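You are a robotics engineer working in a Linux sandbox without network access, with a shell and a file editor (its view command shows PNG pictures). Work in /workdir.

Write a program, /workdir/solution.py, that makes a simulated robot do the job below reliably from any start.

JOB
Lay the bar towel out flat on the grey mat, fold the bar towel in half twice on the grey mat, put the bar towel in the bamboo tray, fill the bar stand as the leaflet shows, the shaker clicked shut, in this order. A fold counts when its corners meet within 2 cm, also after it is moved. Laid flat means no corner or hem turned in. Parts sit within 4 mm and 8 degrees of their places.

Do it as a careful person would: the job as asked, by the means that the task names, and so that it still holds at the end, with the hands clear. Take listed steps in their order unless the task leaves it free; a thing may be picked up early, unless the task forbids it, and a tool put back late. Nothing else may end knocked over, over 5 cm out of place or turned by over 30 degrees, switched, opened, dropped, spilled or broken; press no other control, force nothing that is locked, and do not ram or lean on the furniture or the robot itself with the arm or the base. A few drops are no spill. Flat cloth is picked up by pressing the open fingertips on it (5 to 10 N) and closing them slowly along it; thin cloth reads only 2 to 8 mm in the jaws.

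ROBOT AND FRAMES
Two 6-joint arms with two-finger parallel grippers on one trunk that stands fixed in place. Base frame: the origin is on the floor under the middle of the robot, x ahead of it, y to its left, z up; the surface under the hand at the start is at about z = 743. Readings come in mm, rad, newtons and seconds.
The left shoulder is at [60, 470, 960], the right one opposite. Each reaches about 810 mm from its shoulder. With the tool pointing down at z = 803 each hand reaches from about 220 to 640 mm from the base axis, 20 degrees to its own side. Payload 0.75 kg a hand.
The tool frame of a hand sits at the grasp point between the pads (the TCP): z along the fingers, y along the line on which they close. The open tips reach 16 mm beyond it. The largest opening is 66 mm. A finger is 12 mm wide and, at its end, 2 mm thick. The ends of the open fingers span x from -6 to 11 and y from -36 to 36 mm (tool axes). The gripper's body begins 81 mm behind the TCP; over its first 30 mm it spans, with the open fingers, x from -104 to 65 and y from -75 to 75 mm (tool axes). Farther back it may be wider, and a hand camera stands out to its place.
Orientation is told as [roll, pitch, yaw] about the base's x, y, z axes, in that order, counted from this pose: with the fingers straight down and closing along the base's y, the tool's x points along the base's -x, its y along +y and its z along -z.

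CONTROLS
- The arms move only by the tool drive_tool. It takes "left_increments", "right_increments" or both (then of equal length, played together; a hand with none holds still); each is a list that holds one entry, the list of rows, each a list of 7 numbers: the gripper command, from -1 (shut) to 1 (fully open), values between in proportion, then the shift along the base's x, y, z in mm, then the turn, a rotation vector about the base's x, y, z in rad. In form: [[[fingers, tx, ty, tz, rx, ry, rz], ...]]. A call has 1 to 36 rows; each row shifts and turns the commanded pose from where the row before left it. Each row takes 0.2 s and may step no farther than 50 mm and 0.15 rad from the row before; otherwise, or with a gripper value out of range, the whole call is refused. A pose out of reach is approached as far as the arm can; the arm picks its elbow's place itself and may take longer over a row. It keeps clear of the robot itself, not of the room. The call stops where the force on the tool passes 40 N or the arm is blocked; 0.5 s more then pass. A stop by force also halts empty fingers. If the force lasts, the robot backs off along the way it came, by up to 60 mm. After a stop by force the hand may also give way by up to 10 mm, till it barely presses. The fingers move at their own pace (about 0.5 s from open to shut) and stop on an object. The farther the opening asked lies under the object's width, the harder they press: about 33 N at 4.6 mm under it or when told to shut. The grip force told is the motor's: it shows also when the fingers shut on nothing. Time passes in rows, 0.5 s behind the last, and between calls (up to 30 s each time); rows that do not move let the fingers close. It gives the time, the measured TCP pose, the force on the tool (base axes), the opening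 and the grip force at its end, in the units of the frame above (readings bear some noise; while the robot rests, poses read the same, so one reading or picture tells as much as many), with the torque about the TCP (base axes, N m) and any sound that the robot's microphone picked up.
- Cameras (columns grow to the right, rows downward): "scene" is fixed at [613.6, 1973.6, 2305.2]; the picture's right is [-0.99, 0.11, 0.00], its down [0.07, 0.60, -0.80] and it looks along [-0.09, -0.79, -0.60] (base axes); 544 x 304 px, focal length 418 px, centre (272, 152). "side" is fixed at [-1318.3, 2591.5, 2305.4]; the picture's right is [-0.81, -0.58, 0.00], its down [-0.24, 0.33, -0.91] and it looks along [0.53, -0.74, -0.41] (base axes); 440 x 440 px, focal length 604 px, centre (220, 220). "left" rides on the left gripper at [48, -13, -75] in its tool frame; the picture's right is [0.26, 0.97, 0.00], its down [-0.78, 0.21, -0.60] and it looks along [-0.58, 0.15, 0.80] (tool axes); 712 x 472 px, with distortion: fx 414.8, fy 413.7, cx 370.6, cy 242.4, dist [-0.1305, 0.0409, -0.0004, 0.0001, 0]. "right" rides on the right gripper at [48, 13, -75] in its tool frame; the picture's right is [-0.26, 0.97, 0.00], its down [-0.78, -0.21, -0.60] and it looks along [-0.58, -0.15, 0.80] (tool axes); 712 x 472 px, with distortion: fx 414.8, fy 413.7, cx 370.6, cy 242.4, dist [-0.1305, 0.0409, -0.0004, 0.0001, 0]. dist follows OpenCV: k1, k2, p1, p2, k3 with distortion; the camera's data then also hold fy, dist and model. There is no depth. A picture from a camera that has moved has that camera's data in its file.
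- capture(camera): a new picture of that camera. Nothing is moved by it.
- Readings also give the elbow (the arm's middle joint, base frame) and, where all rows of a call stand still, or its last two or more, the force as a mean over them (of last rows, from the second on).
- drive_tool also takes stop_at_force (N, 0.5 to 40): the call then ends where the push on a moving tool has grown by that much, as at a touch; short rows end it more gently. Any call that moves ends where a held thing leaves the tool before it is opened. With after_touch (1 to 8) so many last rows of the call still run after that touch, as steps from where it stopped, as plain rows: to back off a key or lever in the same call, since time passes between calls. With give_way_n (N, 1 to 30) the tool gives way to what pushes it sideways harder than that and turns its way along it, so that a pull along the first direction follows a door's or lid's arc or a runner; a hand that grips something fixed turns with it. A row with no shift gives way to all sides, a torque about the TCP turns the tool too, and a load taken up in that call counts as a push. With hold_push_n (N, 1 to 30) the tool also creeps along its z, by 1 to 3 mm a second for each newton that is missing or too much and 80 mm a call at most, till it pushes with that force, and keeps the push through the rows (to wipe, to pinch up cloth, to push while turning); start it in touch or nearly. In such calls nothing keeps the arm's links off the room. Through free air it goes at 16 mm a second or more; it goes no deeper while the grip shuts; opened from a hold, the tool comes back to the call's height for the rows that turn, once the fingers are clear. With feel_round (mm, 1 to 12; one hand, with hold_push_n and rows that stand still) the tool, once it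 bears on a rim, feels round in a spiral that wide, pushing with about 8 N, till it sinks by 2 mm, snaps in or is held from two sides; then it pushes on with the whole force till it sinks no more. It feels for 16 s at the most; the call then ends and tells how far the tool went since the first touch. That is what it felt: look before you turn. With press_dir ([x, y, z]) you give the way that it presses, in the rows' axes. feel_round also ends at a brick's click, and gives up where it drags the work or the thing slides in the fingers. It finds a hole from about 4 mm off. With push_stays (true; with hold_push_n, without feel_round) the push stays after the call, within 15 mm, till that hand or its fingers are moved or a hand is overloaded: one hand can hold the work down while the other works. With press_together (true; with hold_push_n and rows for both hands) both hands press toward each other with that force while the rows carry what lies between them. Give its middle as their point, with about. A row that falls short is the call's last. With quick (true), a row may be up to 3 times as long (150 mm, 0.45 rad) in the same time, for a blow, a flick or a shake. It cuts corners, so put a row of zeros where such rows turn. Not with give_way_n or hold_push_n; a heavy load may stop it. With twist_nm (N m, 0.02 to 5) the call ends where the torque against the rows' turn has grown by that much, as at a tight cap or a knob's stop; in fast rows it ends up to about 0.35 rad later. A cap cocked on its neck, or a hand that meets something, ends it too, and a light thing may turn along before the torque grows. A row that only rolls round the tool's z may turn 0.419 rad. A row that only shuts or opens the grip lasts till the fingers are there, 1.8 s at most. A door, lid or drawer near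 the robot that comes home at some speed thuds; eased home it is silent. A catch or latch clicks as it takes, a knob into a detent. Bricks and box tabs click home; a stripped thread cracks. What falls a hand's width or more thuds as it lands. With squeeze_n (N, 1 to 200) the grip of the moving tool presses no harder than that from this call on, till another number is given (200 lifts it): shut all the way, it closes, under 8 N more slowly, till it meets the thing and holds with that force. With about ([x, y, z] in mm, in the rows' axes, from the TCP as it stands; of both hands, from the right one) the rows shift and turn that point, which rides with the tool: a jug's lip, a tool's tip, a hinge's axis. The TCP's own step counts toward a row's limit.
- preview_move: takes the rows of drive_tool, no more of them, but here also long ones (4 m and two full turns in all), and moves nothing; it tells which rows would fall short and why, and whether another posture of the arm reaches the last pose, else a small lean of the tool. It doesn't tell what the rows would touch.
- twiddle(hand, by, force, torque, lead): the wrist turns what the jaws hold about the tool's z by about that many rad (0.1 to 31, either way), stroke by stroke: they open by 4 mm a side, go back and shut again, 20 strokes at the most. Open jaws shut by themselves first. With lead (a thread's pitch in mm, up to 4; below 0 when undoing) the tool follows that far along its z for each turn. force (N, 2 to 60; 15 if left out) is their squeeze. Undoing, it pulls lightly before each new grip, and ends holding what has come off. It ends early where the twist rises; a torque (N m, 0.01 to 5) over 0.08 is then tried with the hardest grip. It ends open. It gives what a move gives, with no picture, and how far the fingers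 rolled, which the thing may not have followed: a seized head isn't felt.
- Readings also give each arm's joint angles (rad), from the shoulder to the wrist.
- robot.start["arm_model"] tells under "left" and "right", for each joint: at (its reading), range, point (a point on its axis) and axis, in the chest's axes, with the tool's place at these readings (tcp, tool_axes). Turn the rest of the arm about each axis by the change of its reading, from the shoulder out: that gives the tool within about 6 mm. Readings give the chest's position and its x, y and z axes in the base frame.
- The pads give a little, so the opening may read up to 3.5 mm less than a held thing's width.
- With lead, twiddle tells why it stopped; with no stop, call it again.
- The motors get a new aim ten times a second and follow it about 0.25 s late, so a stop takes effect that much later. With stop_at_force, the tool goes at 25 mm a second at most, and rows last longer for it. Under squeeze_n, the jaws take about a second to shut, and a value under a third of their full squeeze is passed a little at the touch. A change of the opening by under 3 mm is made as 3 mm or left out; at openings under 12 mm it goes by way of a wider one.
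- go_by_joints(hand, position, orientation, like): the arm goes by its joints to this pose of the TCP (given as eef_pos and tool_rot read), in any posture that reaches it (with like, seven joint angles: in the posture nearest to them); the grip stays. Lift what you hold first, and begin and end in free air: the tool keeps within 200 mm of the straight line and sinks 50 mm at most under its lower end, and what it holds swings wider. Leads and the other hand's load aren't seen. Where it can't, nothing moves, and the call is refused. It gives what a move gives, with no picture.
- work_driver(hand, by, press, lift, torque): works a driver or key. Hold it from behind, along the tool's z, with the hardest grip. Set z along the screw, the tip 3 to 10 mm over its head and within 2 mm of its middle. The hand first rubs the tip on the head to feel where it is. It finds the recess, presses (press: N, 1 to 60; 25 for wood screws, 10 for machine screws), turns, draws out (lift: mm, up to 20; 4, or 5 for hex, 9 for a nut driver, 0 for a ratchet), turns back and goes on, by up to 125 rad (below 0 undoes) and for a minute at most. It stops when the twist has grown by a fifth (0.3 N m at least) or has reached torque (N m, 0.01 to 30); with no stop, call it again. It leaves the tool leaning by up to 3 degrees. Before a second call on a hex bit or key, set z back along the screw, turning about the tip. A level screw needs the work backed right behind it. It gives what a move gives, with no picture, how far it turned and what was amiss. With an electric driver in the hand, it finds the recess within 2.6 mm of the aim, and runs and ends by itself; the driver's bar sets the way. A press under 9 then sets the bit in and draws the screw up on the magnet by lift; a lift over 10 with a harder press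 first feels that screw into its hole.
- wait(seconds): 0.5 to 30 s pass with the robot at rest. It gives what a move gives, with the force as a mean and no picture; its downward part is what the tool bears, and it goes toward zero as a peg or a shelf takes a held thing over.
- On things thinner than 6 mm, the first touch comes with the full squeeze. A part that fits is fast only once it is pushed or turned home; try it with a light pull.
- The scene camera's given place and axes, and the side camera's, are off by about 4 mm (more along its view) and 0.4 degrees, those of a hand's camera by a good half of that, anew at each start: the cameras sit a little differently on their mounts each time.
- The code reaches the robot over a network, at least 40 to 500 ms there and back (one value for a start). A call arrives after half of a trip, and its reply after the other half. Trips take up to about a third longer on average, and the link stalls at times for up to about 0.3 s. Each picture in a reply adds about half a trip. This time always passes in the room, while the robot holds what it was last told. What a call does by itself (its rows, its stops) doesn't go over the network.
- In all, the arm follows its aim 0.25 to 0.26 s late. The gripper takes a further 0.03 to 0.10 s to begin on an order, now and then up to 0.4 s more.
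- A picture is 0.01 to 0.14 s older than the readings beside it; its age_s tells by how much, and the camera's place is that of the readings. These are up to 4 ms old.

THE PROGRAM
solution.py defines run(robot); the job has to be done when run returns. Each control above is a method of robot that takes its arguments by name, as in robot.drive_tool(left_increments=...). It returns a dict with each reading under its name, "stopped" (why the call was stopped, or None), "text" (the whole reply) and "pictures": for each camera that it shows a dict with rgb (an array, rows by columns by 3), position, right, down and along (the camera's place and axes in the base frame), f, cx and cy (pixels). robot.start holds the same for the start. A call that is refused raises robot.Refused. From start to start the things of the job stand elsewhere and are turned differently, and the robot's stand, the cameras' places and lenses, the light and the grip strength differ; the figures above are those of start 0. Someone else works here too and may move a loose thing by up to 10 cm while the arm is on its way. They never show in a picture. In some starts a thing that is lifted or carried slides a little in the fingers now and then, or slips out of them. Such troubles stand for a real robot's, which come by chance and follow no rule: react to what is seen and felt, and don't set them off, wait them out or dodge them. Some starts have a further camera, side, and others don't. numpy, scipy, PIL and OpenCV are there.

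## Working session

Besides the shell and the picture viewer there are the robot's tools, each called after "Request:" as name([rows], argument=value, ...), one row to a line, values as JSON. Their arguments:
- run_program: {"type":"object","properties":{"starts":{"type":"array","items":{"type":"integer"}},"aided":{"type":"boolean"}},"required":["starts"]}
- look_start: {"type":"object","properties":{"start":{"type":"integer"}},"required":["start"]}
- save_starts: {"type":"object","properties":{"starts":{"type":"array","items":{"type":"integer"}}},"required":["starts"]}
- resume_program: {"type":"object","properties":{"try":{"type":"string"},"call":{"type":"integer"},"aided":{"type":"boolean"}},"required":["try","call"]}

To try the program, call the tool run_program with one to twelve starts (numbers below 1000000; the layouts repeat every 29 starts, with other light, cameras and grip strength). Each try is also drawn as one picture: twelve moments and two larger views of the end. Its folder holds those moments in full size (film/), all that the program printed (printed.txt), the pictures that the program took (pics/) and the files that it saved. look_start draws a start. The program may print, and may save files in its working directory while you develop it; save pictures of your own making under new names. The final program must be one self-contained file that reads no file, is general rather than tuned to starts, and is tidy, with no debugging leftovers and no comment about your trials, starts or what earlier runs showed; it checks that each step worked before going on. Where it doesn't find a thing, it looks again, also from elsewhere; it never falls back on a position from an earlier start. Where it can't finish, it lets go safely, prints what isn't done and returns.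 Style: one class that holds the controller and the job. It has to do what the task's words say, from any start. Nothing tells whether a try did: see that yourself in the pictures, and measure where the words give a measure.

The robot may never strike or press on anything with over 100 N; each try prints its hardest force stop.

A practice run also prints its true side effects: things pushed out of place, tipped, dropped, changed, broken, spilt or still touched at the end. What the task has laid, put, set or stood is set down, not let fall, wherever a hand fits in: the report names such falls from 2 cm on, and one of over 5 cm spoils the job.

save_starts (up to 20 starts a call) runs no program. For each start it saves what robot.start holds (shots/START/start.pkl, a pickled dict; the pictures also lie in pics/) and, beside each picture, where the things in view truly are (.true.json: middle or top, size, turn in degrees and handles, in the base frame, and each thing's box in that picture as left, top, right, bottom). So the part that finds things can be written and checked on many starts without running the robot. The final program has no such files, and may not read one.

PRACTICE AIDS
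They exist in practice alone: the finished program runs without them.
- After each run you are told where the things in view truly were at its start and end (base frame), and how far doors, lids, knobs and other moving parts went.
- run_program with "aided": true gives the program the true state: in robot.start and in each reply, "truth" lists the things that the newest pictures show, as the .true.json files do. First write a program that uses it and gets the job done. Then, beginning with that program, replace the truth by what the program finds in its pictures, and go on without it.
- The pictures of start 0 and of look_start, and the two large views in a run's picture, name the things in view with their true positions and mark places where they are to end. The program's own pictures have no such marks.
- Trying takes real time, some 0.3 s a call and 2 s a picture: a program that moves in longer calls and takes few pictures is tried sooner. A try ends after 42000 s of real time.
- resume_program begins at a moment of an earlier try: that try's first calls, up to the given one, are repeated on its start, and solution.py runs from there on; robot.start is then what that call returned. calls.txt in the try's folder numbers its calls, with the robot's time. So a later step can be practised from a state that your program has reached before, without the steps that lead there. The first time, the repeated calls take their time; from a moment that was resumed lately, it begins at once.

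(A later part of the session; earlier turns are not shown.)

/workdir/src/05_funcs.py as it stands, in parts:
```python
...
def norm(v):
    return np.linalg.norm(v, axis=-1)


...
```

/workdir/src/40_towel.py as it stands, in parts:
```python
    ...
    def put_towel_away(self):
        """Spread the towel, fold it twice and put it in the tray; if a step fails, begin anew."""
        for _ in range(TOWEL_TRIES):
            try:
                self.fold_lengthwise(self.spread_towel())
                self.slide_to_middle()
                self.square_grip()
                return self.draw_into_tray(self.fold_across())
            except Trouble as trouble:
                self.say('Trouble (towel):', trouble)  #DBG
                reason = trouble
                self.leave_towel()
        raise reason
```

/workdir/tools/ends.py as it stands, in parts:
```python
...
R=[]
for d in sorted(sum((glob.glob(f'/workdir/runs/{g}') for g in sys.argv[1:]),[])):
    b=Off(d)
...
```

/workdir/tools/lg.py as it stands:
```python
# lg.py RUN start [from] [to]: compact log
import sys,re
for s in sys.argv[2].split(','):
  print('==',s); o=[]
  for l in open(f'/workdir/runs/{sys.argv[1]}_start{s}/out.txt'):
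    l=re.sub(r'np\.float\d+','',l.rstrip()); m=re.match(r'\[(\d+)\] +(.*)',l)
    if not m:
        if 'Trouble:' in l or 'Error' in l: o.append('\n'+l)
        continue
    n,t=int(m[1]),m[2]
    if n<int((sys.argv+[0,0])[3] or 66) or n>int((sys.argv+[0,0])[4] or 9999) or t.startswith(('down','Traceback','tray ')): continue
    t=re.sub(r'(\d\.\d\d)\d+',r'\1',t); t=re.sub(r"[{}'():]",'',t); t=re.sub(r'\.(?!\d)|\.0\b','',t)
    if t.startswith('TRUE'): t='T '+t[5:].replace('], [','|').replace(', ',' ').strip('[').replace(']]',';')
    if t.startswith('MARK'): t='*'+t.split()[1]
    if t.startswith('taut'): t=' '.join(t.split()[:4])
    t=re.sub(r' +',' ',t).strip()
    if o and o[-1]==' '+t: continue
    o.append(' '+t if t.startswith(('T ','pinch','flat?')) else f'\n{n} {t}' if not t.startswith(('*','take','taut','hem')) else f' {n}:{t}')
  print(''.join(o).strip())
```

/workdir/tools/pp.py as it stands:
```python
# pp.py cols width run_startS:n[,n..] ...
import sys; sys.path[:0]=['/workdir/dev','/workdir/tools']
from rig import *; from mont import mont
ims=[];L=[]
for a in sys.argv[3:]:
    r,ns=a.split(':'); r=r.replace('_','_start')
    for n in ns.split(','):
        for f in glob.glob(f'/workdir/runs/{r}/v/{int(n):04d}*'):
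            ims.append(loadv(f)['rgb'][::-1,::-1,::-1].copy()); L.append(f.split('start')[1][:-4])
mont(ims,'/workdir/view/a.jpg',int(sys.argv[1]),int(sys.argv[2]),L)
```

```bash
cd /workdir
cat > tools/f2.py <<'E'
# f2.py GLOB..: corner offsets at the fold stages
import sys,re,glob,numpy as np
def D(C): return int(round(np.linalg.norm(C[:,None]-C,axis=2).max()))
def P(v): return '%+d,%+d'%tuple(np.round(v[:2]))
for d in sorted(sum((glob.glob(f'/workdir/runs/{g}') for g in sys.argv[1:]),[])):
    o=[]; key=None
    for l in open(d+'/out.txt'):
        m=re.match(r'\[(\d+)\] +(.*)',l)
        if not m: continue
        t=m[2]; a=t.split()
        if a[0]=='TRUE':
            C=np.array(eval(t[5:t.index(']]')+2]),float)
            if key: 
                K=C[I]  # near left, near right, far left, far right
                if key in('f1','held'): o.append(f"{key} L{P(K[2]-K[0])} R{P(K[3]-K[1])}")
                else: o.append(f"{key} {P((K[1]+K[3]-K[0]-K[2])/2)} d{D(K)}")
            key=None
        if a[:2]==['MARK','flat']:
            I=[(C@[w,s,0]).argmax() for w in(-1,1) for s in(1,-1)]; o.append('\n'+d.split('runs/')[1].replace('_start','_')+':'+m[1])
        if a[0]=='MARK' and a[1] in('f1','f2','tray'): key=a[1]
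        if a[0]=='held': key='held'; o.append('(%d %d %s)'%(float(a[1]),float(a[2]),a[3]))
        if a[0]=='DONE': o.append('DONE')
        if t.startswith('Trouble (towel)'): o.append('FAIL '+t[17:50])
    print(*o,end='')
print()
E
python3 tools/f2.py '067_*' '068_*'; python3 tools/lg.py 068 60,63,69
```

```text
067_29:121 f1 L+0,-6 R-3,-3 (79 29 2.8) held L+0,-6 R-3,-3 f2 -2,+10 d17 tray -4,+8 d14 DONE
067_30:121 f1 L+9,-1 R+2,-3 (79 31 2.2) held L+9,-1 R+2,-3 f2 -1,+6 d10 tray -2,+4 d8 DONE
067_32:121 f1 L+2,-2 R-6,-1 (76 40 2.1) held L+2,-2 R-6,-1 f2 -4,+4 d10 tray +16,-17 d60 FAIL the corners of the folded towel d
067_33:130 f1 L+1,-4 R-2,-1 (79 36 2.1) held L+1,-4 R-2,-1 f2 -4,+8 d16 tray -2,+2 d6 DONEFAIL the towel does not lie flatFAIL the towel does not lie flatFAIL the towel does not lie flatFAIL the towel does not lie flat
067_43:176 f1 L-14,-3 R+1,+1 (79 25 2.4) held L-14,-3 R+1,+1 f2 -22,-19 d62 tray -20,-16 d58 DONE
067_44:160 f1 L+11,-24 R-11,-14 (71 35 3.6) held L+11,-24 R-11,-14 f2 -38,-38 d157 FAIL the corners of the folded towel d
068_45:127 f1 L+2,-1 R-1,+1 (63 36 1.9) held L+0,-2 R+0,+3 f2 -4,+7 d10 tray -5,+8 d10 DONE
068_46:120 f1 L+3,+4 R+0,+1 (67 36 2.2) held L+1,+1 R+1,-1 f2 -8,+10 d14 tray -8,+11 d14 DONE
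068_47:120 f1 L+2,+4 R+1,+1 (65 39 2.0) held L+1,+1 R+0,+2 f2 -6,+7 d11 tray -6,+10 d12 DONE
068_48:120 f1 L+1,-3 R+2,-2 (65 38 2.0) held L+1,-4 R+3,+0 f2 -2,+10 d16 tray -4,+8 d12 DONE
068_60:150 f1 L+3,-8 R+28,-12 (58 41 3.7) held L+10,-20 R+22,-25 f2 -13,+12 d43 FAIL the corners of the folded towel dFAIL the towel does not lie flat
068_64:120 f1 L+2,-2 R+0,+1 (65 44 2.3) held L-2,-4 R+2,+5 f2 -2,+14 d19 tray -2,+10 d13 DONE
068_65:120 f1 L+1,-2 R+0,-3 (66 38 2.2) held L+0,-3 R+2,-4 f2 -4,+14 d18 tray +0,+8 d10 DONE
068_66:146 f1 L+2,-3 R-1,-4 (66 35 2.1) held L+1,-4 R-2,-2 f2 -12,+12 d21 tray -10,+11 d17 DONEFAIL the towel does not lie flat
== 60
67 RECT [182 195] 120 T 214 -387 -2|302 -341 10|268 -268 -2|100 -378 -2; 0.18 812
72 any corner 0.84 pinch right 3.1
83 end len 403.6 score 0.84 95 T -41 -74 1|-48 39 4|-62 -166 1|-48 -381 105; 0.48 848 85:take left 0.87 pinch left 1 92:taut 371.68 372 False
97 flap 1 [ 1.3 -3.2] T 29 -10 1|-179 126 42|29 -174 1|-221 -267 13; 0.56 785 97:*W 99:take right 0.9 pinch right 2.7 106:taut 337.43 340 False 109:*laid
112 RECT [261 368] 7 T 107 167 1|-159 169 2|-159 -200 14|93 -210 1; 0.95 760 flat? [84, -26, 78, 81] 16 120:hem 1 left 16 pinch left 2 127:hem 1 right 16 pinch right 2 136:taut 337.5 340 False 139:*laid
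142 RECT [271 370] 8 T -153 169 1|122 166 9|115 -211 1|-156 -202 1; 0.99 752 flat? [69, 79, 78, 80] 5 150:*flat pinch left 2.4, right 2 159:*f1 T -17 165 4|-14 157 9|-26 -215 2|-54 -203 1; 0.48 762
165 beside 1.7 [-7.9 26.7 2.8] T -18 163 3|-15 155 9|-25 -215 1|-56 -205 1; 0.33 849
168 slid [ 3 -4.4 -60 ] T -18 163 3|-15 155 9|-25 -215 1|-59 -201 1; 0.32 849
176 RECT [129 274] 6 T -20 161 3|-10 141 7|-31 -226 2|-53 -201 1; 0.48 787
176 held 58.27 41.23 3.7 T -20 161 3|-10 141 7|-31 -226 2|-53 -201 1; 0.48 787
181 RECT [129 147] 10 T -26 3 2|-11 -21 7|-13 -389 35|-31 -363 31; 0.47 813
181 left end [-68.1 -45.3 1 ] 0.01 T -26 3 2|-11 -21 7|-13 -389 35|-31 -363 31; 0.47 813
182 flipped [-1.3 0.8 21.6] 3.7 T -26 3 3|-11 -20 8|-22 -7 59|-49 -64 40; 0.26 805 185:*f2
188 RECT [133 195] 23 T -26 3 1|-10 -20 1|-18 19 3|-44 -13 14; 0.28 770
188 Trouble towel the corners of the folded towel do not meet
194 File "solutionpy", line 7, in main
job.Trouble: the corners of the folded towel do not meet 194:*end
== 63
67 RECT [147 241] 72 T 210 -458 -2|295 -407 9|225 -307 4|126 -432 -2; 0.17 829
72 any corner 0.31 pinch right 1.9
83 end len 371.73 score 0.82 95 T -66 -84 2|-47 -268 102|-60 -40 3|-26 54 1; 0.49 847 85:take left 0.84 pinch left 1.9 92:taut 368.45 372 False
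97 flap 1 [1.3] T 35 -131 4|-189 -278 -2|-44 -3 1|-173 158 32; 0.61 788 97:*W 99:take right 0.85 pinch right 1.7 106:taut 336.46 340 False 109:*laid
112 RECT [262 368] 5 T -155 -161 1|120 -153 1|79 222 4|-185 177 10; 0.95 758 flat? [54, 81, 88, 83] 17 120:hem 1 left 16 pinch left 2.6 127:hem 1 right 16 pinch right 2 136:taut 335.99 340 False 139:*laid
142 RECT [268 365] 8 T 77 -207 2|-189 -174 8|-156 176 1|117 153 1; 0.96 755 flat? [80, 24, 85, 87] 14 150:hem 1 left 16
152 Trouble the left hand cannot get at the towel
161 RECT [268 367] 7 T 77 -207 2|-189 -174 8|-156 176 1|117 153 1; 0.96 755 flat? [81, 24, 86, 87] 14 169:hem 1 left 16
171 Trouble the left hand cannot get at the towel
180 RECT [267 366] 7 T 77 -207 2|-189 -174 8|-156 176 1|117 153 1; 0.96 755 flat? [80, 24, 87, 86] 14
193 any corner 0.84 pinch right 3.1
204 end len 400.66 score -0.12 40 T -57 -340 85|-117 -114 13|1 84 27|-95 -10 12; 0.35 839
211 end len 390.52 score 0.85 95 T -87 -305 87|-97 -106 17|29 58 1|-63 -22 26; 0.42 838 213:take left 0.82 pinch left 1.9 220:taut 372.26 372 False
225 flap 1 [-2.9 -1.3] T -179 -258 6|2 -82 1|-167 177 37|47 14 1; 0.53 780 225:*W
225 Trouble the corner of the towels upper flap is hidden
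235 RECT [198 365] 139 T -179 -258 6|2 -82 1|-171 179 15|47 14 1; 0.53 769
235 Trouble towel the towel does not lie flat
job.Trouble: the towel does not lie flat 241:*end
== 69
67 RECT [141 156] 53 T 220 -403 -2|302 -362 5|219 -273 -2|140 -398 -2; 0.18 812
72 any corner 0.79 pinch right 2.1
83 end len 374.16 score -0.13 40 T -53 -4 1|44 42 22|-110 -107 1|-57 -341 73; 0.36 837
90 end len 341.22 score 0.43 60 T -59 5 9|-97 7 3|22 -125 4|-81 -326 79; 0.39 833
90 Trouble the trailing towel does not end in an open corner
100 RECT [147 358] 91 T -58 4 9|-98 7 3|22 -125 4|-73 -334 4; 0.4 787
105 any corner 0.81 pinch right 3.3
116 end len 376.47 score 0.8 85 T 5 48 1|-56 -74 2|-49 -294 83|-145 -112 2; 0.41 861 118:take left 0.86 pinch left 1.8 125:taut 368.91 372 False
130 flap 1 [-2] T -173 162 26|-8 -39 17|-177 -201 10|8 -125 17; 0.53 776 130:*W
130 Trouble the corner of the towels upper flap is hidden
140 RECT [197 344] 153 T -167 164 1|-8 -39 17|-177 -201 11|8 -125 17; 0.53 765
145 any corner 0.42 pinch right 0
150 Trouble the towel is not in the right hand
159 RECT [193 349] 152 T -167 164 1|-8 -39 16|-174 -202 11|7 -123 17; 0.53 766
164 any corner 0.31 pinch right 3
175 end len 310.45 score 0.31 45 T -30 -65 268|-106 27 69|-11 98 1|-83 31 17; 0.14 1015
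175 Trouble the trailing towel does not end in an open corner
189 RECT [ 97 238] 42 T -63 -85 1|-107 23 13|-28 114 1|-78 40 10; 0.23 817
194 any corner 0.39 pinch right 2.7
205 end len 212.35 score -0 45 T -78 -109 36|-50 -167 29|-78 -327 91|-82 -203 27; 0.22 874
205 Trouble the trailing towel does not end in an open corner
215 RECT [112 334] 51 T -78 -109 36|-53 -167 29|-29 -350 8|-84 -204 26; 0.3 792
215 Trouble towel the towel does not lie flat
job.Trouble: the towel does not lie flat 221:*end
```

```bash
cd /workdir && python3 tools/pp.py 4 440 068_60:160,165,168,177 068_46:130,135,138,147,146,148 068_64:130,129,134,135,137,138,146,147
```

```text
(no output)
```

View /workdir/view/a.jpg

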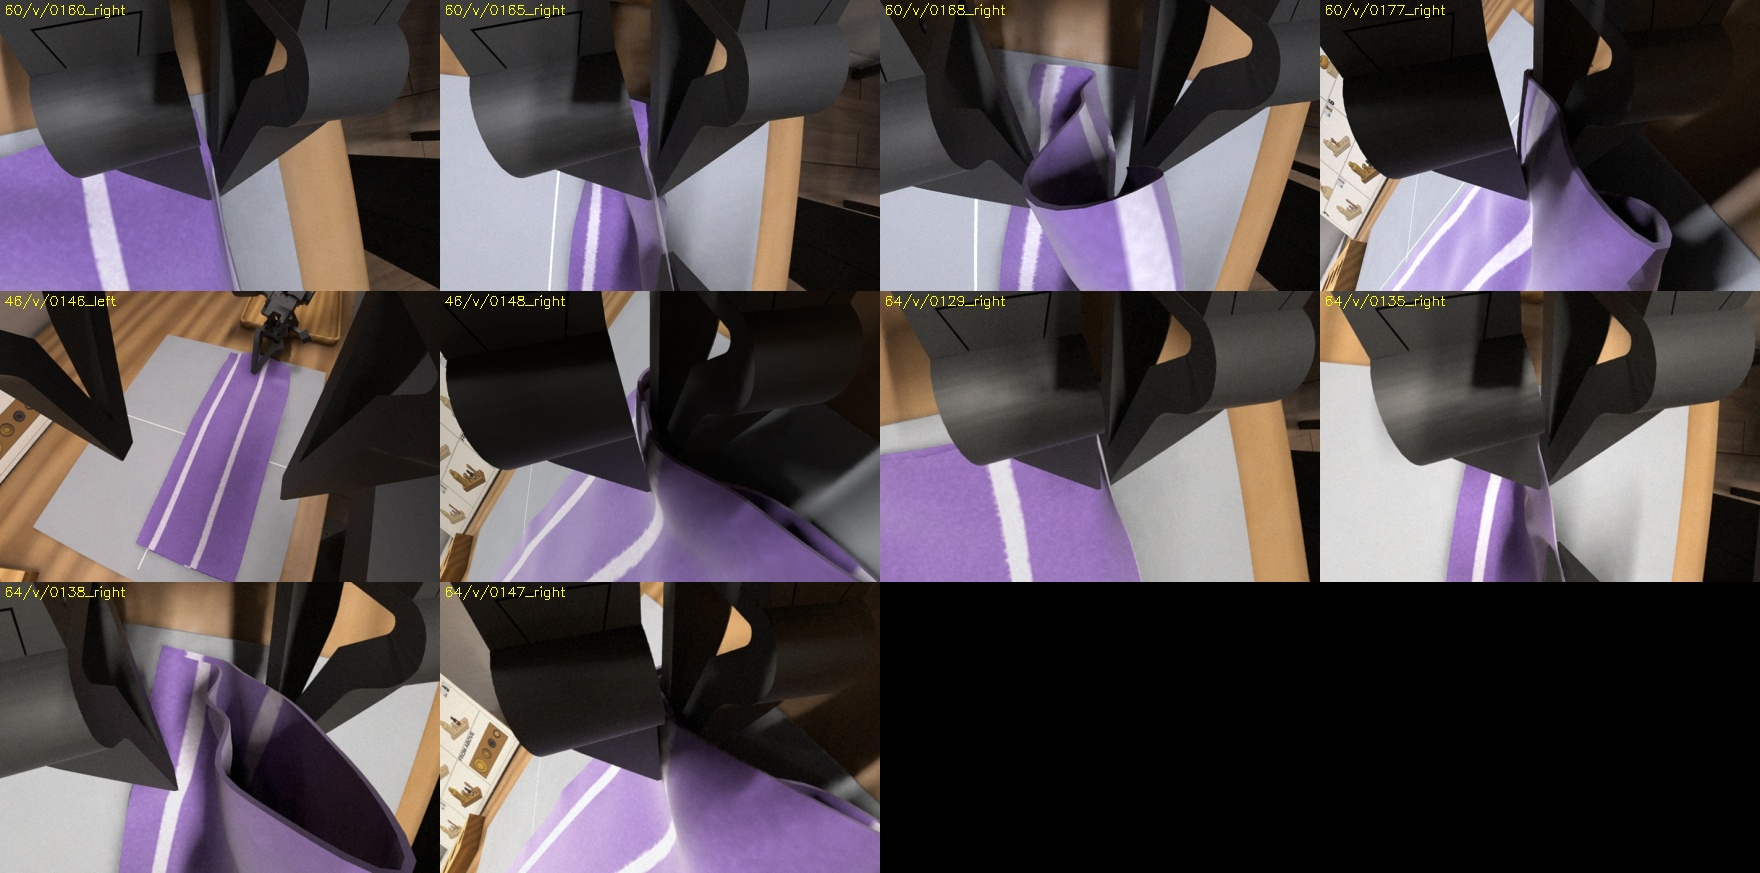

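```bash
cd /workdir && wc -l src/*.py && ls tools dev runs | head -150
```

```text
   84 src/00_head.py
  262 src/05_funcs.py
  248 src/10_arm.py
  179 src/20_calib.py
  188 src/30_cloth_vision.py
  383 src/40_towel.py
  213 src/50_bar_vision.py
  265 src/60_bar.py
   25 src/90_main.py
 1847 total
dev:
__pycache__
b0.py
bar1.py
bar2.py
bench.py
dry.py
ex.py
job.py
rig.py
v0.py

runs:
002_start0
003_start0
003_start12
003_start4
003_start7
004_start16
005_start0
005_start4
005_start7
006_start12
006_start16
006_start5
007_start12
007_start16
007_start5
008_start0
008_start12
008_start16
008_start4
008_start5
008_start7
009_start12
010_start4
011_start0
011_start15
011_start2
011_start4
011_start7
011_start9
012_start0
012_start15
012_start2
012_start4
012_start7
012_start9
013_start0
014_start15
015_start15
016_start15
017_start15
018_start0
018_start15
018_start2
018_start4
018_start7
018_start9
019_start0
019_start15
019_start2
019_start4
019_start7
019_start9
020_start0
020_start15
020_start2
020_start4
020_start7
020_start9
021_start0
021_start15
021_start2
021_start4
021_start7
021_start9
022_start4
023_start4
024_start4
025_start4
026_start4
027_start4
028_start4
029_start1
029_start13
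029_start15
029_start16
029_start3
029_start6
030_start19
030_start9
031_start9
032_start2
032_start9
033_start2
033_start5
033_start9
034_start1
034_start19
034_start8
034_start9
035_start9
036_start1
036_start19
036_start8
036_start9
037_start0
037_start1
037_start10
037_start11
037_start12
037_start13
037_start15
037_start3
037_start4
037_start6
037_start7
037_start8
038_start12
038_start15
038_start3
038_start8
038_start9
039_start14
039_start17
039_start8
039_start9
040_start0
040_start13
040_start15
040_start2
040_start5
040_start7
041_start0
041_start15
041_start4
041_start7
042_start4
043_start4
044_start4
045_start4
046_start0
046_start13
046_start15
046_start5
046_start7
046_start8
047_start0
047_start1
```

```bash
cd /workdir && cat src/00_head.py src/05_funcs.py src/90_main.py dev/bench.py
```

```text
"""Fold the bar towel into its tray, then fill the bar stand as the leaflet shows.

Lengths are in mm and angles in rad. A pose is a pair (position, rotation matrix) in the base frame.
"""
from contextlib import suppress

import cv2
import numpy as np
from scipy import ndimage
from scipy.optimize import least_squares
from scipy.spatial.transform import Rotation

HANDS = ("left", "right")
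SIDE = {"left": 1, "right": -1}
OTHER = {"left": "right", "right": "left"}
UP = np.array([0.0, 0.0, 1.0])
FINGERS_DOWN = np.diag([-1.0, 1.0, -1.0])

JOINTS = [0, 1, 3, 4, 5, 6]
# How far each joint trails its command: by friction, and for each N m of load by more friction and by yielding.
JOINT_PLAY = np.array([2.7, 7.0, 2.0, 2.6, 4.2, 2.4]) * 1e-3
LOAD_PLAY = 1.8e-3
JOINT_GIVE = np.array([8.0, 4.5, 5.5, 12.0, 12.0, 0.0]) * 1e-3
# Expected size of an arm's errors: joint zeros, bending per N m of its own weight, shift of its foot.
ARM_ERROR = np.r_[np.radians([1, 1, 1, 3, 3, 3]), np.radians([0.01, 0.1, 0.2, 0.3, 0.6, 0.3]), 6, 3, 2]
# The front and the top of the beam that bears the arms.
BEAM_X, BEAM_Z = 170.0, 850.0

FULL_OPENING = 66.0
TIP = np.array([3.5, 0.0, 15.7])
PAD = np.array([3.0, 0.0, 8.0])
# Straight edges of a finger in the tool frame; y counts outward from the pad.
FINGER_EDGES = np.array([[[7.0, 0.0, 15.65], [0.0, 0.0, 15.69]],
                         [[-2.91, 0.32, 12.0], [-12.57, 2.97, -15.0]],
                         [[8.78, 3.97, 12.0], [13.31, 13.18, -10.0]]])

TABLE_Z = 740.0
MAT_Z = 743.0
MAT_HALF = np.array([170.0, 220.0])
CLOTH_Z = MAT_Z + 1
TRAY_Z = 746.0
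TRAY_RIM_Z = 762.0
TRAY_HALF = np.array([101.5, 126.5])
CHART_ORIGIN = np.array([160.0, -720.0, 0.0])
CHART_SIZE = (720, 1400)

TOWEL_HALF = np.array([137.0, 187.0])
# How far the outermost stripes lie from the two long hems.
STRIPE_MARGINS = (15.3, 23.3)
STRIPE_PITCH = 58.85
SPREAD_TRIES = 9
TOWEL_TRIES = 4
PINCH_FORCE = 5.5
FLAT_CORNER = 0.55
HEM_INSET = 16.0
HEM_BITE = 26.0
CLOTH_GAP = 0.25
PLEAT = 52.0
STRIP_LEAN = 0.25
STRIP_MIDDLE = 68.0
BACK_BITE = 22.0
BACK_THICK = 14.0
BACK_ROLL = -0.3
EDGE_ROLL = 0.35

# Outlines of the round bar parts: pairs of height and radius, from the foot up.
PROFILES = {name: np.array(profile, float) for name, profile in {
    "tin": [(0, 24.5), (75, 27.6), (100, 27.7)],
    "dome": [(0, 26.5), (7.9, 26.5), (8, 28.8), (18, 28.8), (26, 26), (32, 20), (36, 12.6), (48.5, 12)],
    "cap": [(0, 16.8), (20, 16.8), (23, 14.8)],
    "jigger": [(0, 17.5), (35, 9), (39, 9), (74, 17.2)],
    "bottle": [(0, 14), (3, 15.4), (55, 15.5), (67, 7.5), (72.9, 7.5), (73, 9.3), (90, 9.3)],
    "muddler": [(0, 12.5), (30, 13), (72, 8), (84, 8), (107, 11), (114, 11), (123, 8.6), (125, 5)]}.items()}
# The stand's holes: distance along it from its middle, and radius.
HOLES = {"tin": (-74.7, 27.1), "jigger": (-8.2, 19.6), "bottle": (43.9, 17.2), "muddler": (89.3, 14.6)}
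STAND_HALF = np.array([110.0, 40.0])
STAND_Z = 770.0
OVER_BAR_Z = 940.0
GOOD_FIT = 0.5
TOUCH_FORCE = 6.0
LABEL_DEGREES = 125
# For each part, in the leaflet's order: the height at which it is gripped, and how deep it sinks into its seat.
GRIPS = {"tin": (94, 22), "dome": (45, 8), "cap": (15, 13.5), "jigger": (69, 22), "bottle": (81, 22), "muddler": (111, 22)}
SITS_ON = {"dome": "tin", "cap": "dome"}


class Trouble(Exception):
    """A step of the job cannot be carried out."""


def norm(v):
    return np.linalg.norm(v, axis=-1)


def unit(v):
    v = np.asarray(v, float)
    return v / np.maximum(np.linalg.norm(v, axis=-1, keepdims=True), 1e-12)


def turn(vector):
    return Rotation.from_rotvec(vector).as_matrix()


def turn_vector(matrix):
    return Rotation.from_matrix(matrix).as_rotvec()


def wrap(angle):
    return (angle + np.pi) % (2 * np.pi) - np.pi


def bearing(v):
    return np.arctan2(v[1], v[0])


def compass(angle):
    return np.stack([np.cos(angle), np.sin(angle), np.zeros_like(angle)], axis=-1)


def at_height(point, z):
    return np.array([point[0], point[1], z], float)


def attitude(heading, lean=0.0, spin=0.0):
    """Tool rotation with the fingers swung by lean from straight down toward heading, then spun about them."""
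    return turn(heading * UP) @ turn([0.0, -lean, 0.0]) @ FINGERS_DOWN @ turn(-spin * UP)


def increments(poses):
    """Rows of shift and turn that lead through poses."""
    return np.array([np.r_[b[0] - a[0], turn_vector(b[1] @ a[1].T)] for a, b in zip(poses, poses[1:])])


def pressing(force):
    """The options of a move during which the tool presses down."""
    return {"hold_push_n": force, "press_dir": [0, 0, -1]}


def sample(image, pixels):
    """Interpolated values of a one-channel image at (column, row) places of any shape."""
    return ndimage.map_coordinates(image, [pixels[..., 1], pixels[..., 0]], order=1, mode="nearest")


def soften(residuals, scale):
    """Residuals under a Cauchy loss, so that outliers weigh little in a least-squares fit."""
    return np.sign(residuals) * scale * np.sqrt(np.log1p((residuals / scale) ** 2))


def correlation(a, b):
    return unit((a - a.mean()).ravel()) @ unit((b - b.mean()).ravel())


def lens_rays(view, pixels):
    """Rays through pixels, in the camera's axes."""
    pixels = np.asarray(pixels, float).reshape(-1, 1, 2)
    if not len(pixels):
        return np.zeros((0, 3))
    matrix = np.array([[view["f"], 0, view["cx"]], [0, view["fy"], view["cy"]], [0, 0, 1]])
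    flat = cv2.undistortPointsIter(pixels, matrix, np.asarray(view["dist"]), None, None, (3, 20, 1e-6))
    return np.c_[flat.reshape(-1, 2), np.ones(len(pixels))]


def rays(view, pixels):
    return unit(lens_rays(view, pixels) @ view["axes"].T)


def on_level(view, pixels, z):
    """Where the rays through pixels meet the level plane at height z."""
    ray = rays(view, pixels)
    return view["eye"] + ray * ((z - view["eye"][2]) / np.minimum(ray[:, 2], -1e-3))[:, None]


def project(view, points):
    """Pixels of points; those behind the camera or far beside its view land well outside the picture."""
    local = (np.asarray(points, float) - view["eye"]) @ view["axes"]
    flat = np.clip(local[..., :2] / np.maximum(local[..., 2:], 1e-3), -3, 3)
    x, y = flat[..., 0], flat[..., 1]
    k1, k2, p1, p2, k3 = view["dist"]
    r2 = x * x + y * y
    radial = 1 + r2 * (k1 + r2 * (k2 + r2 * k3))
    u = x * radial + 2 * p1 * x * y + p2 * (r2 + 2 * x * x)
    v = y * radial + p1 * (r2 + 2 * y * y) + 2 * p2 * x * y
    return np.stack([view["f"] * u + view["cx"], view["fy"] * v + view["cy"]], axis=-1)


def in_picture(view, pixels, margin=4):
    size = np.array(view["rgb"].shape[1::-1])
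    return ((pixels >= margin) & (pixels < size - margin)).all(axis=-1)


def meet(origins, directions):
    """The point nearest to several rays, and its largest distance from them."""
    across = np.eye(3) - np.einsum("ni,nj->nij", directions, directions)
    point = np.linalg.lstsq(across.sum(0), np.einsum("nij,nj->i", across, origins), rcond=None)[0]
    return point, norm(np.einsum("nij,nj->ni", across, point - np.asarray(origins))).max()


def disc(radius):
    return cv2.getStructuringElement(cv2.MORPH_ELLIPSE, (2 * radius + 1, 2 * radius + 1))


def grow(mask, radius):
    """Dilate a mask, or erode it for a negative radius."""
    change = cv2.dilate if radius > 0 else cv2.erode
    return change(mask.astype(np.uint8), disc(abs(radius))) > 0


def magenta(rgb):
    """How far a colour lies from green: high for the towel, near zero for greys, low for wood, lowest for gold."""
    image = np.log(cv2.GaussianBlur(rgb.astype(np.float32), (0, 0), 0.8) + 15)
    return image[..., 0] + image[..., 2] - 2 * image[..., 1]


def chart(view, image, z):
    """A picture redrawn on the level plane at height z, indexed by x and y in mm from CHART_ORIGIN."""
    x, y = np.mgrid[:CHART_SIZE[0] // 4, :CHART_SIZE[1] // 4] * 4 + 1.5
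    pixels = project(view, np.dstack([x, y, np.full(x.shape, z)]) + CHART_ORIGIN).astype(np.float32)
    return cv2.remap(image.astype(np.float32), cv2.resize(pixels, CHART_SIZE[::-1]), None, cv2.INTER_LINEAR)


def on_chart(image, points):
    return sample(image.astype(np.float32, copy=False), (np.asarray(points) - CHART_ORIGIN)[..., 1::-1])


def chart_points(cells, z):
    return np.c_[cells, np.full(len(cells), z)] + CHART_ORIGIN


def largest_patch(mask):
    labels, count = ndimage.label(mask)
    return labels == 1 + np.bincount(labels.ravel())[1:].argmax() if count else mask


def fit_line(points):
    """Middle and direction (from the first point toward the last) of a line through points, and their scatter."""
    middle = points.mean(0)
    _, spread, axes = np.linalg.svd(points - middle, full_matrices=False)
    return middle, axes[0] * np.sign(axes[0] @ (points[-1] - points[0]) + 1e-9), spread[1] / np.sqrt(len(points))


def outline(mask, z):
    """Points 1 mm apart, anticlockwise around a patch of the chart."""
    contour = max(cv2.findContours(mask.astype(np.uint8), cv2.RETR_EXTERNAL, cv2.CHAIN_APPROX_NONE)[0], key=len)
    cells = ndimage.gaussian_filter1d(contour[:, 0, ::-1].astype(float), 1.5, axis=0, mode="wrap")
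    length = np.r_[0, np.cumsum(norm(np.diff(cells, axis=0)))]
    return chart_points(np.column_stack([np.interp(np.arange(length[-1]), length, column) for column in cells.T]), z)


def rectangle(points):
    """Middle, axes (nearest to the base's) and size of a patch that is about rectangular."""
    angle = np.radians(cv2.minAreaRect(points[:, :2].astype(np.float32))[2])
    axes = turn(wrap(4 * angle) / 4 * UP)
    low, high = np.percentile(points @ axes, [2, 98], axis=0)
    return axes @ (low + high) / 2, axes, (high - low)[:2] / 0.96


def depth_in(profile, points):
    """How far points lie inside a round part, given in the part's own axes; negative outside."""
    heights, radii = profile.T
    inward = np.interp(points[..., 2], heights, radii) - norm(points[..., :2])
    level = np.minimum(points[..., 2] - heights[0], heights[-1] - points[..., 2])
    return np.where(np.maximum(inward, level) < 0, -np.hypot(inward, level), np.minimum(inward, level))


def hidden_by(profile, eye, points, behind=False):
    """Whether a round part lies on the lines of sight before points, or also behind them; all in the part's axes."""
    way = unit(points - eye)
    size = profile[-1, 0] / 2 + 20
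    lengths = (way @ (profile[-1, 0] / 2 * UP - eye))[:, None] + np.linspace(-size, size, 50)
    inside = depth_in(profile, eye + lengths[..., None] * way[:, None]) > 0.3
    return (inside & (behind | (lengths < norm(points - eye)[:, None]))).any(1)


def ring(height, radius):
    """Points about 4 mm apart on a level circle, and its tangents there."""
    angles = np.linspace(0, 2 * np.pi, int(1.6 * radius), endpoint=False)
    return radius * compass(angles) + height * UP, compass(angles + np.pi / 2)


def silhouette(profile, eye):
    """Points and tangents of a round part's outline and top rim as seen from an eye, in the part's axes."""
    pieces = [ring(*vertex) for vertex in profile[::-1]]
    for (z0, r0), (z1, r1) in zip(profile, profile[1:]):
        cosine = (r0 + (r1 - r0) / (z1 - z0) * (eye[2] - z0)) / norm(eye[:2])
        for way in (1, -1) if abs(cosine) < 1 else ():
            out = compass(bearing(eye) + way * np.arccos(cosine))
            line = np.linspace(r0 * out + z0 * UP, r1 * out + z1 * UP, int((z1 - z0) / 5) + 2)
            pieces.append((line, np.tile(unit(line[1] - line[0]), (len(line), 1))))
    points, tangents = map(np.concatenate, zip(*pieces))
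    keep = ~hidden_by(profile, eye, points, True) | (points[:, 2] == min(profile[-1, 0], eye[2]))
    return points[keep], tangents[keep]


def hand_shape(opening):
    """Points on the fingers and on the front faces of the gripper's body and cameras, in the tool frame."""
    points = []
    for z in np.linspace(-81, 16, 15):
        low, high, thick = (np.interp(z, [-55, -12, 16], ends) for ends in ([-30, -12, -2], [30, 14, 9], [22, 13, 3]))
        points += [(x, side * (opening / 2 + y), z) for x in np.linspace(low, high, 5) for y in (1.6 - z / 10, thick)
                   for side in (1, -1)]
    for low, high, half, z in ((-28, 28, 75, -81), (35, 68, 35, -72), (-110, -40, 25, -100)):
        points += [(x, y, z) for x in np.linspace(low, high, 6) for y in np.linspace(-half, half, half // 6 + 1)]
    return np.array(points)


def placed(pose, points):
    return pose[0] + points @ pose[1].T


def raised(pose, height):
    return pose[0] + height * UP, pose[1]


def lowest_tip(lean):
    """The point in the tool frame with which leaning fingers touch a level surface."""
    return TIP + [np.clip(25 * lean, -5, 5), 0, 0]


def slanted(tip, roll, spin=0.0, lean=0.0, yaw=0.0, opening=0.0):
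    """A pose with the fingers swung to the left by roll and ahead by lean, and the lower fingertip at a point.

    Without spin the fingers close along y, with a quarter turn along x.
    """
    rotation = turn(yaw * UP) @ turn([roll, 0, 0]) @ attitude(0.0, lean, -spin)
    return tip - rotation @ (TIP - [0, opening / 2, 0]), rotation


def slow_closing(opening):
    return np.r_[[opening] * 6, np.arange(opening - 7, 5, -7), 0, 0]


def edge_pose(point, inward, rotation, thickness, opening):
    """A pose with the inner fingertip at a point on cloth of some thickness, and the outer one down on the mat."""
    roll = min(thickness / max(opening, 14), EDGE_ROLL)
    rolled = turn(roll * np.cross(inward, UP)) @ rotation
    tip = at_height(point, MAT_Z) + max(opening, 10) / 2 * (roll * UP - inward)
    return tip - rolled @ lowest_tip(-rotation[2, 0]), rolled


def grip_pose(name, foot, heading, lean):
    rotation = attitude(heading, lean)
    return foot + GRIPS[name][0] * UP - rotation @ PAD, rotation


def grip_width(name):
    return 2 * np.interp(GRIPS[name][0] + 3, *PROFILES[name].T)

    # ------------------------------------------------------------------ the job

    def clear_hands(self):
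        self.set_fingers(HANDS, FULL_OPENING, 3)
        self.clear_hand()
        self.swing({hand: self.resting_pose(hand) for hand in HANDS})

    def work(self):
        undone = {"the towel is not folded and in the tray": self.put_towel_away,
                  "the bar stand is not filled": self.fill_stand}
        try:
            self.calibrate()
            self.survey_bar()
            self.find_tray()
            for message, step in list(undone.items()):
                step()
                del undone[message]
        except (Trouble, self.robot.Refused) as trouble:
            print(f"Not done: {', and '.join(undone)}, because {trouble}.")
        self.clear_hands()


def run(robot):
    Bartender(robot).work()
import sys; sys.path.insert(0,'/workdir/dev')
from ex import *
import job
job.TOWEL_TRIES=1; job.SPREAD_TRIES=5
def main(b):
    b.calibrate(); b.say(b.survey_bar()); b.find_tray(); b.mark('cal')
    b.put_towel_away(); b.say('DONE')
run=go(main)
```

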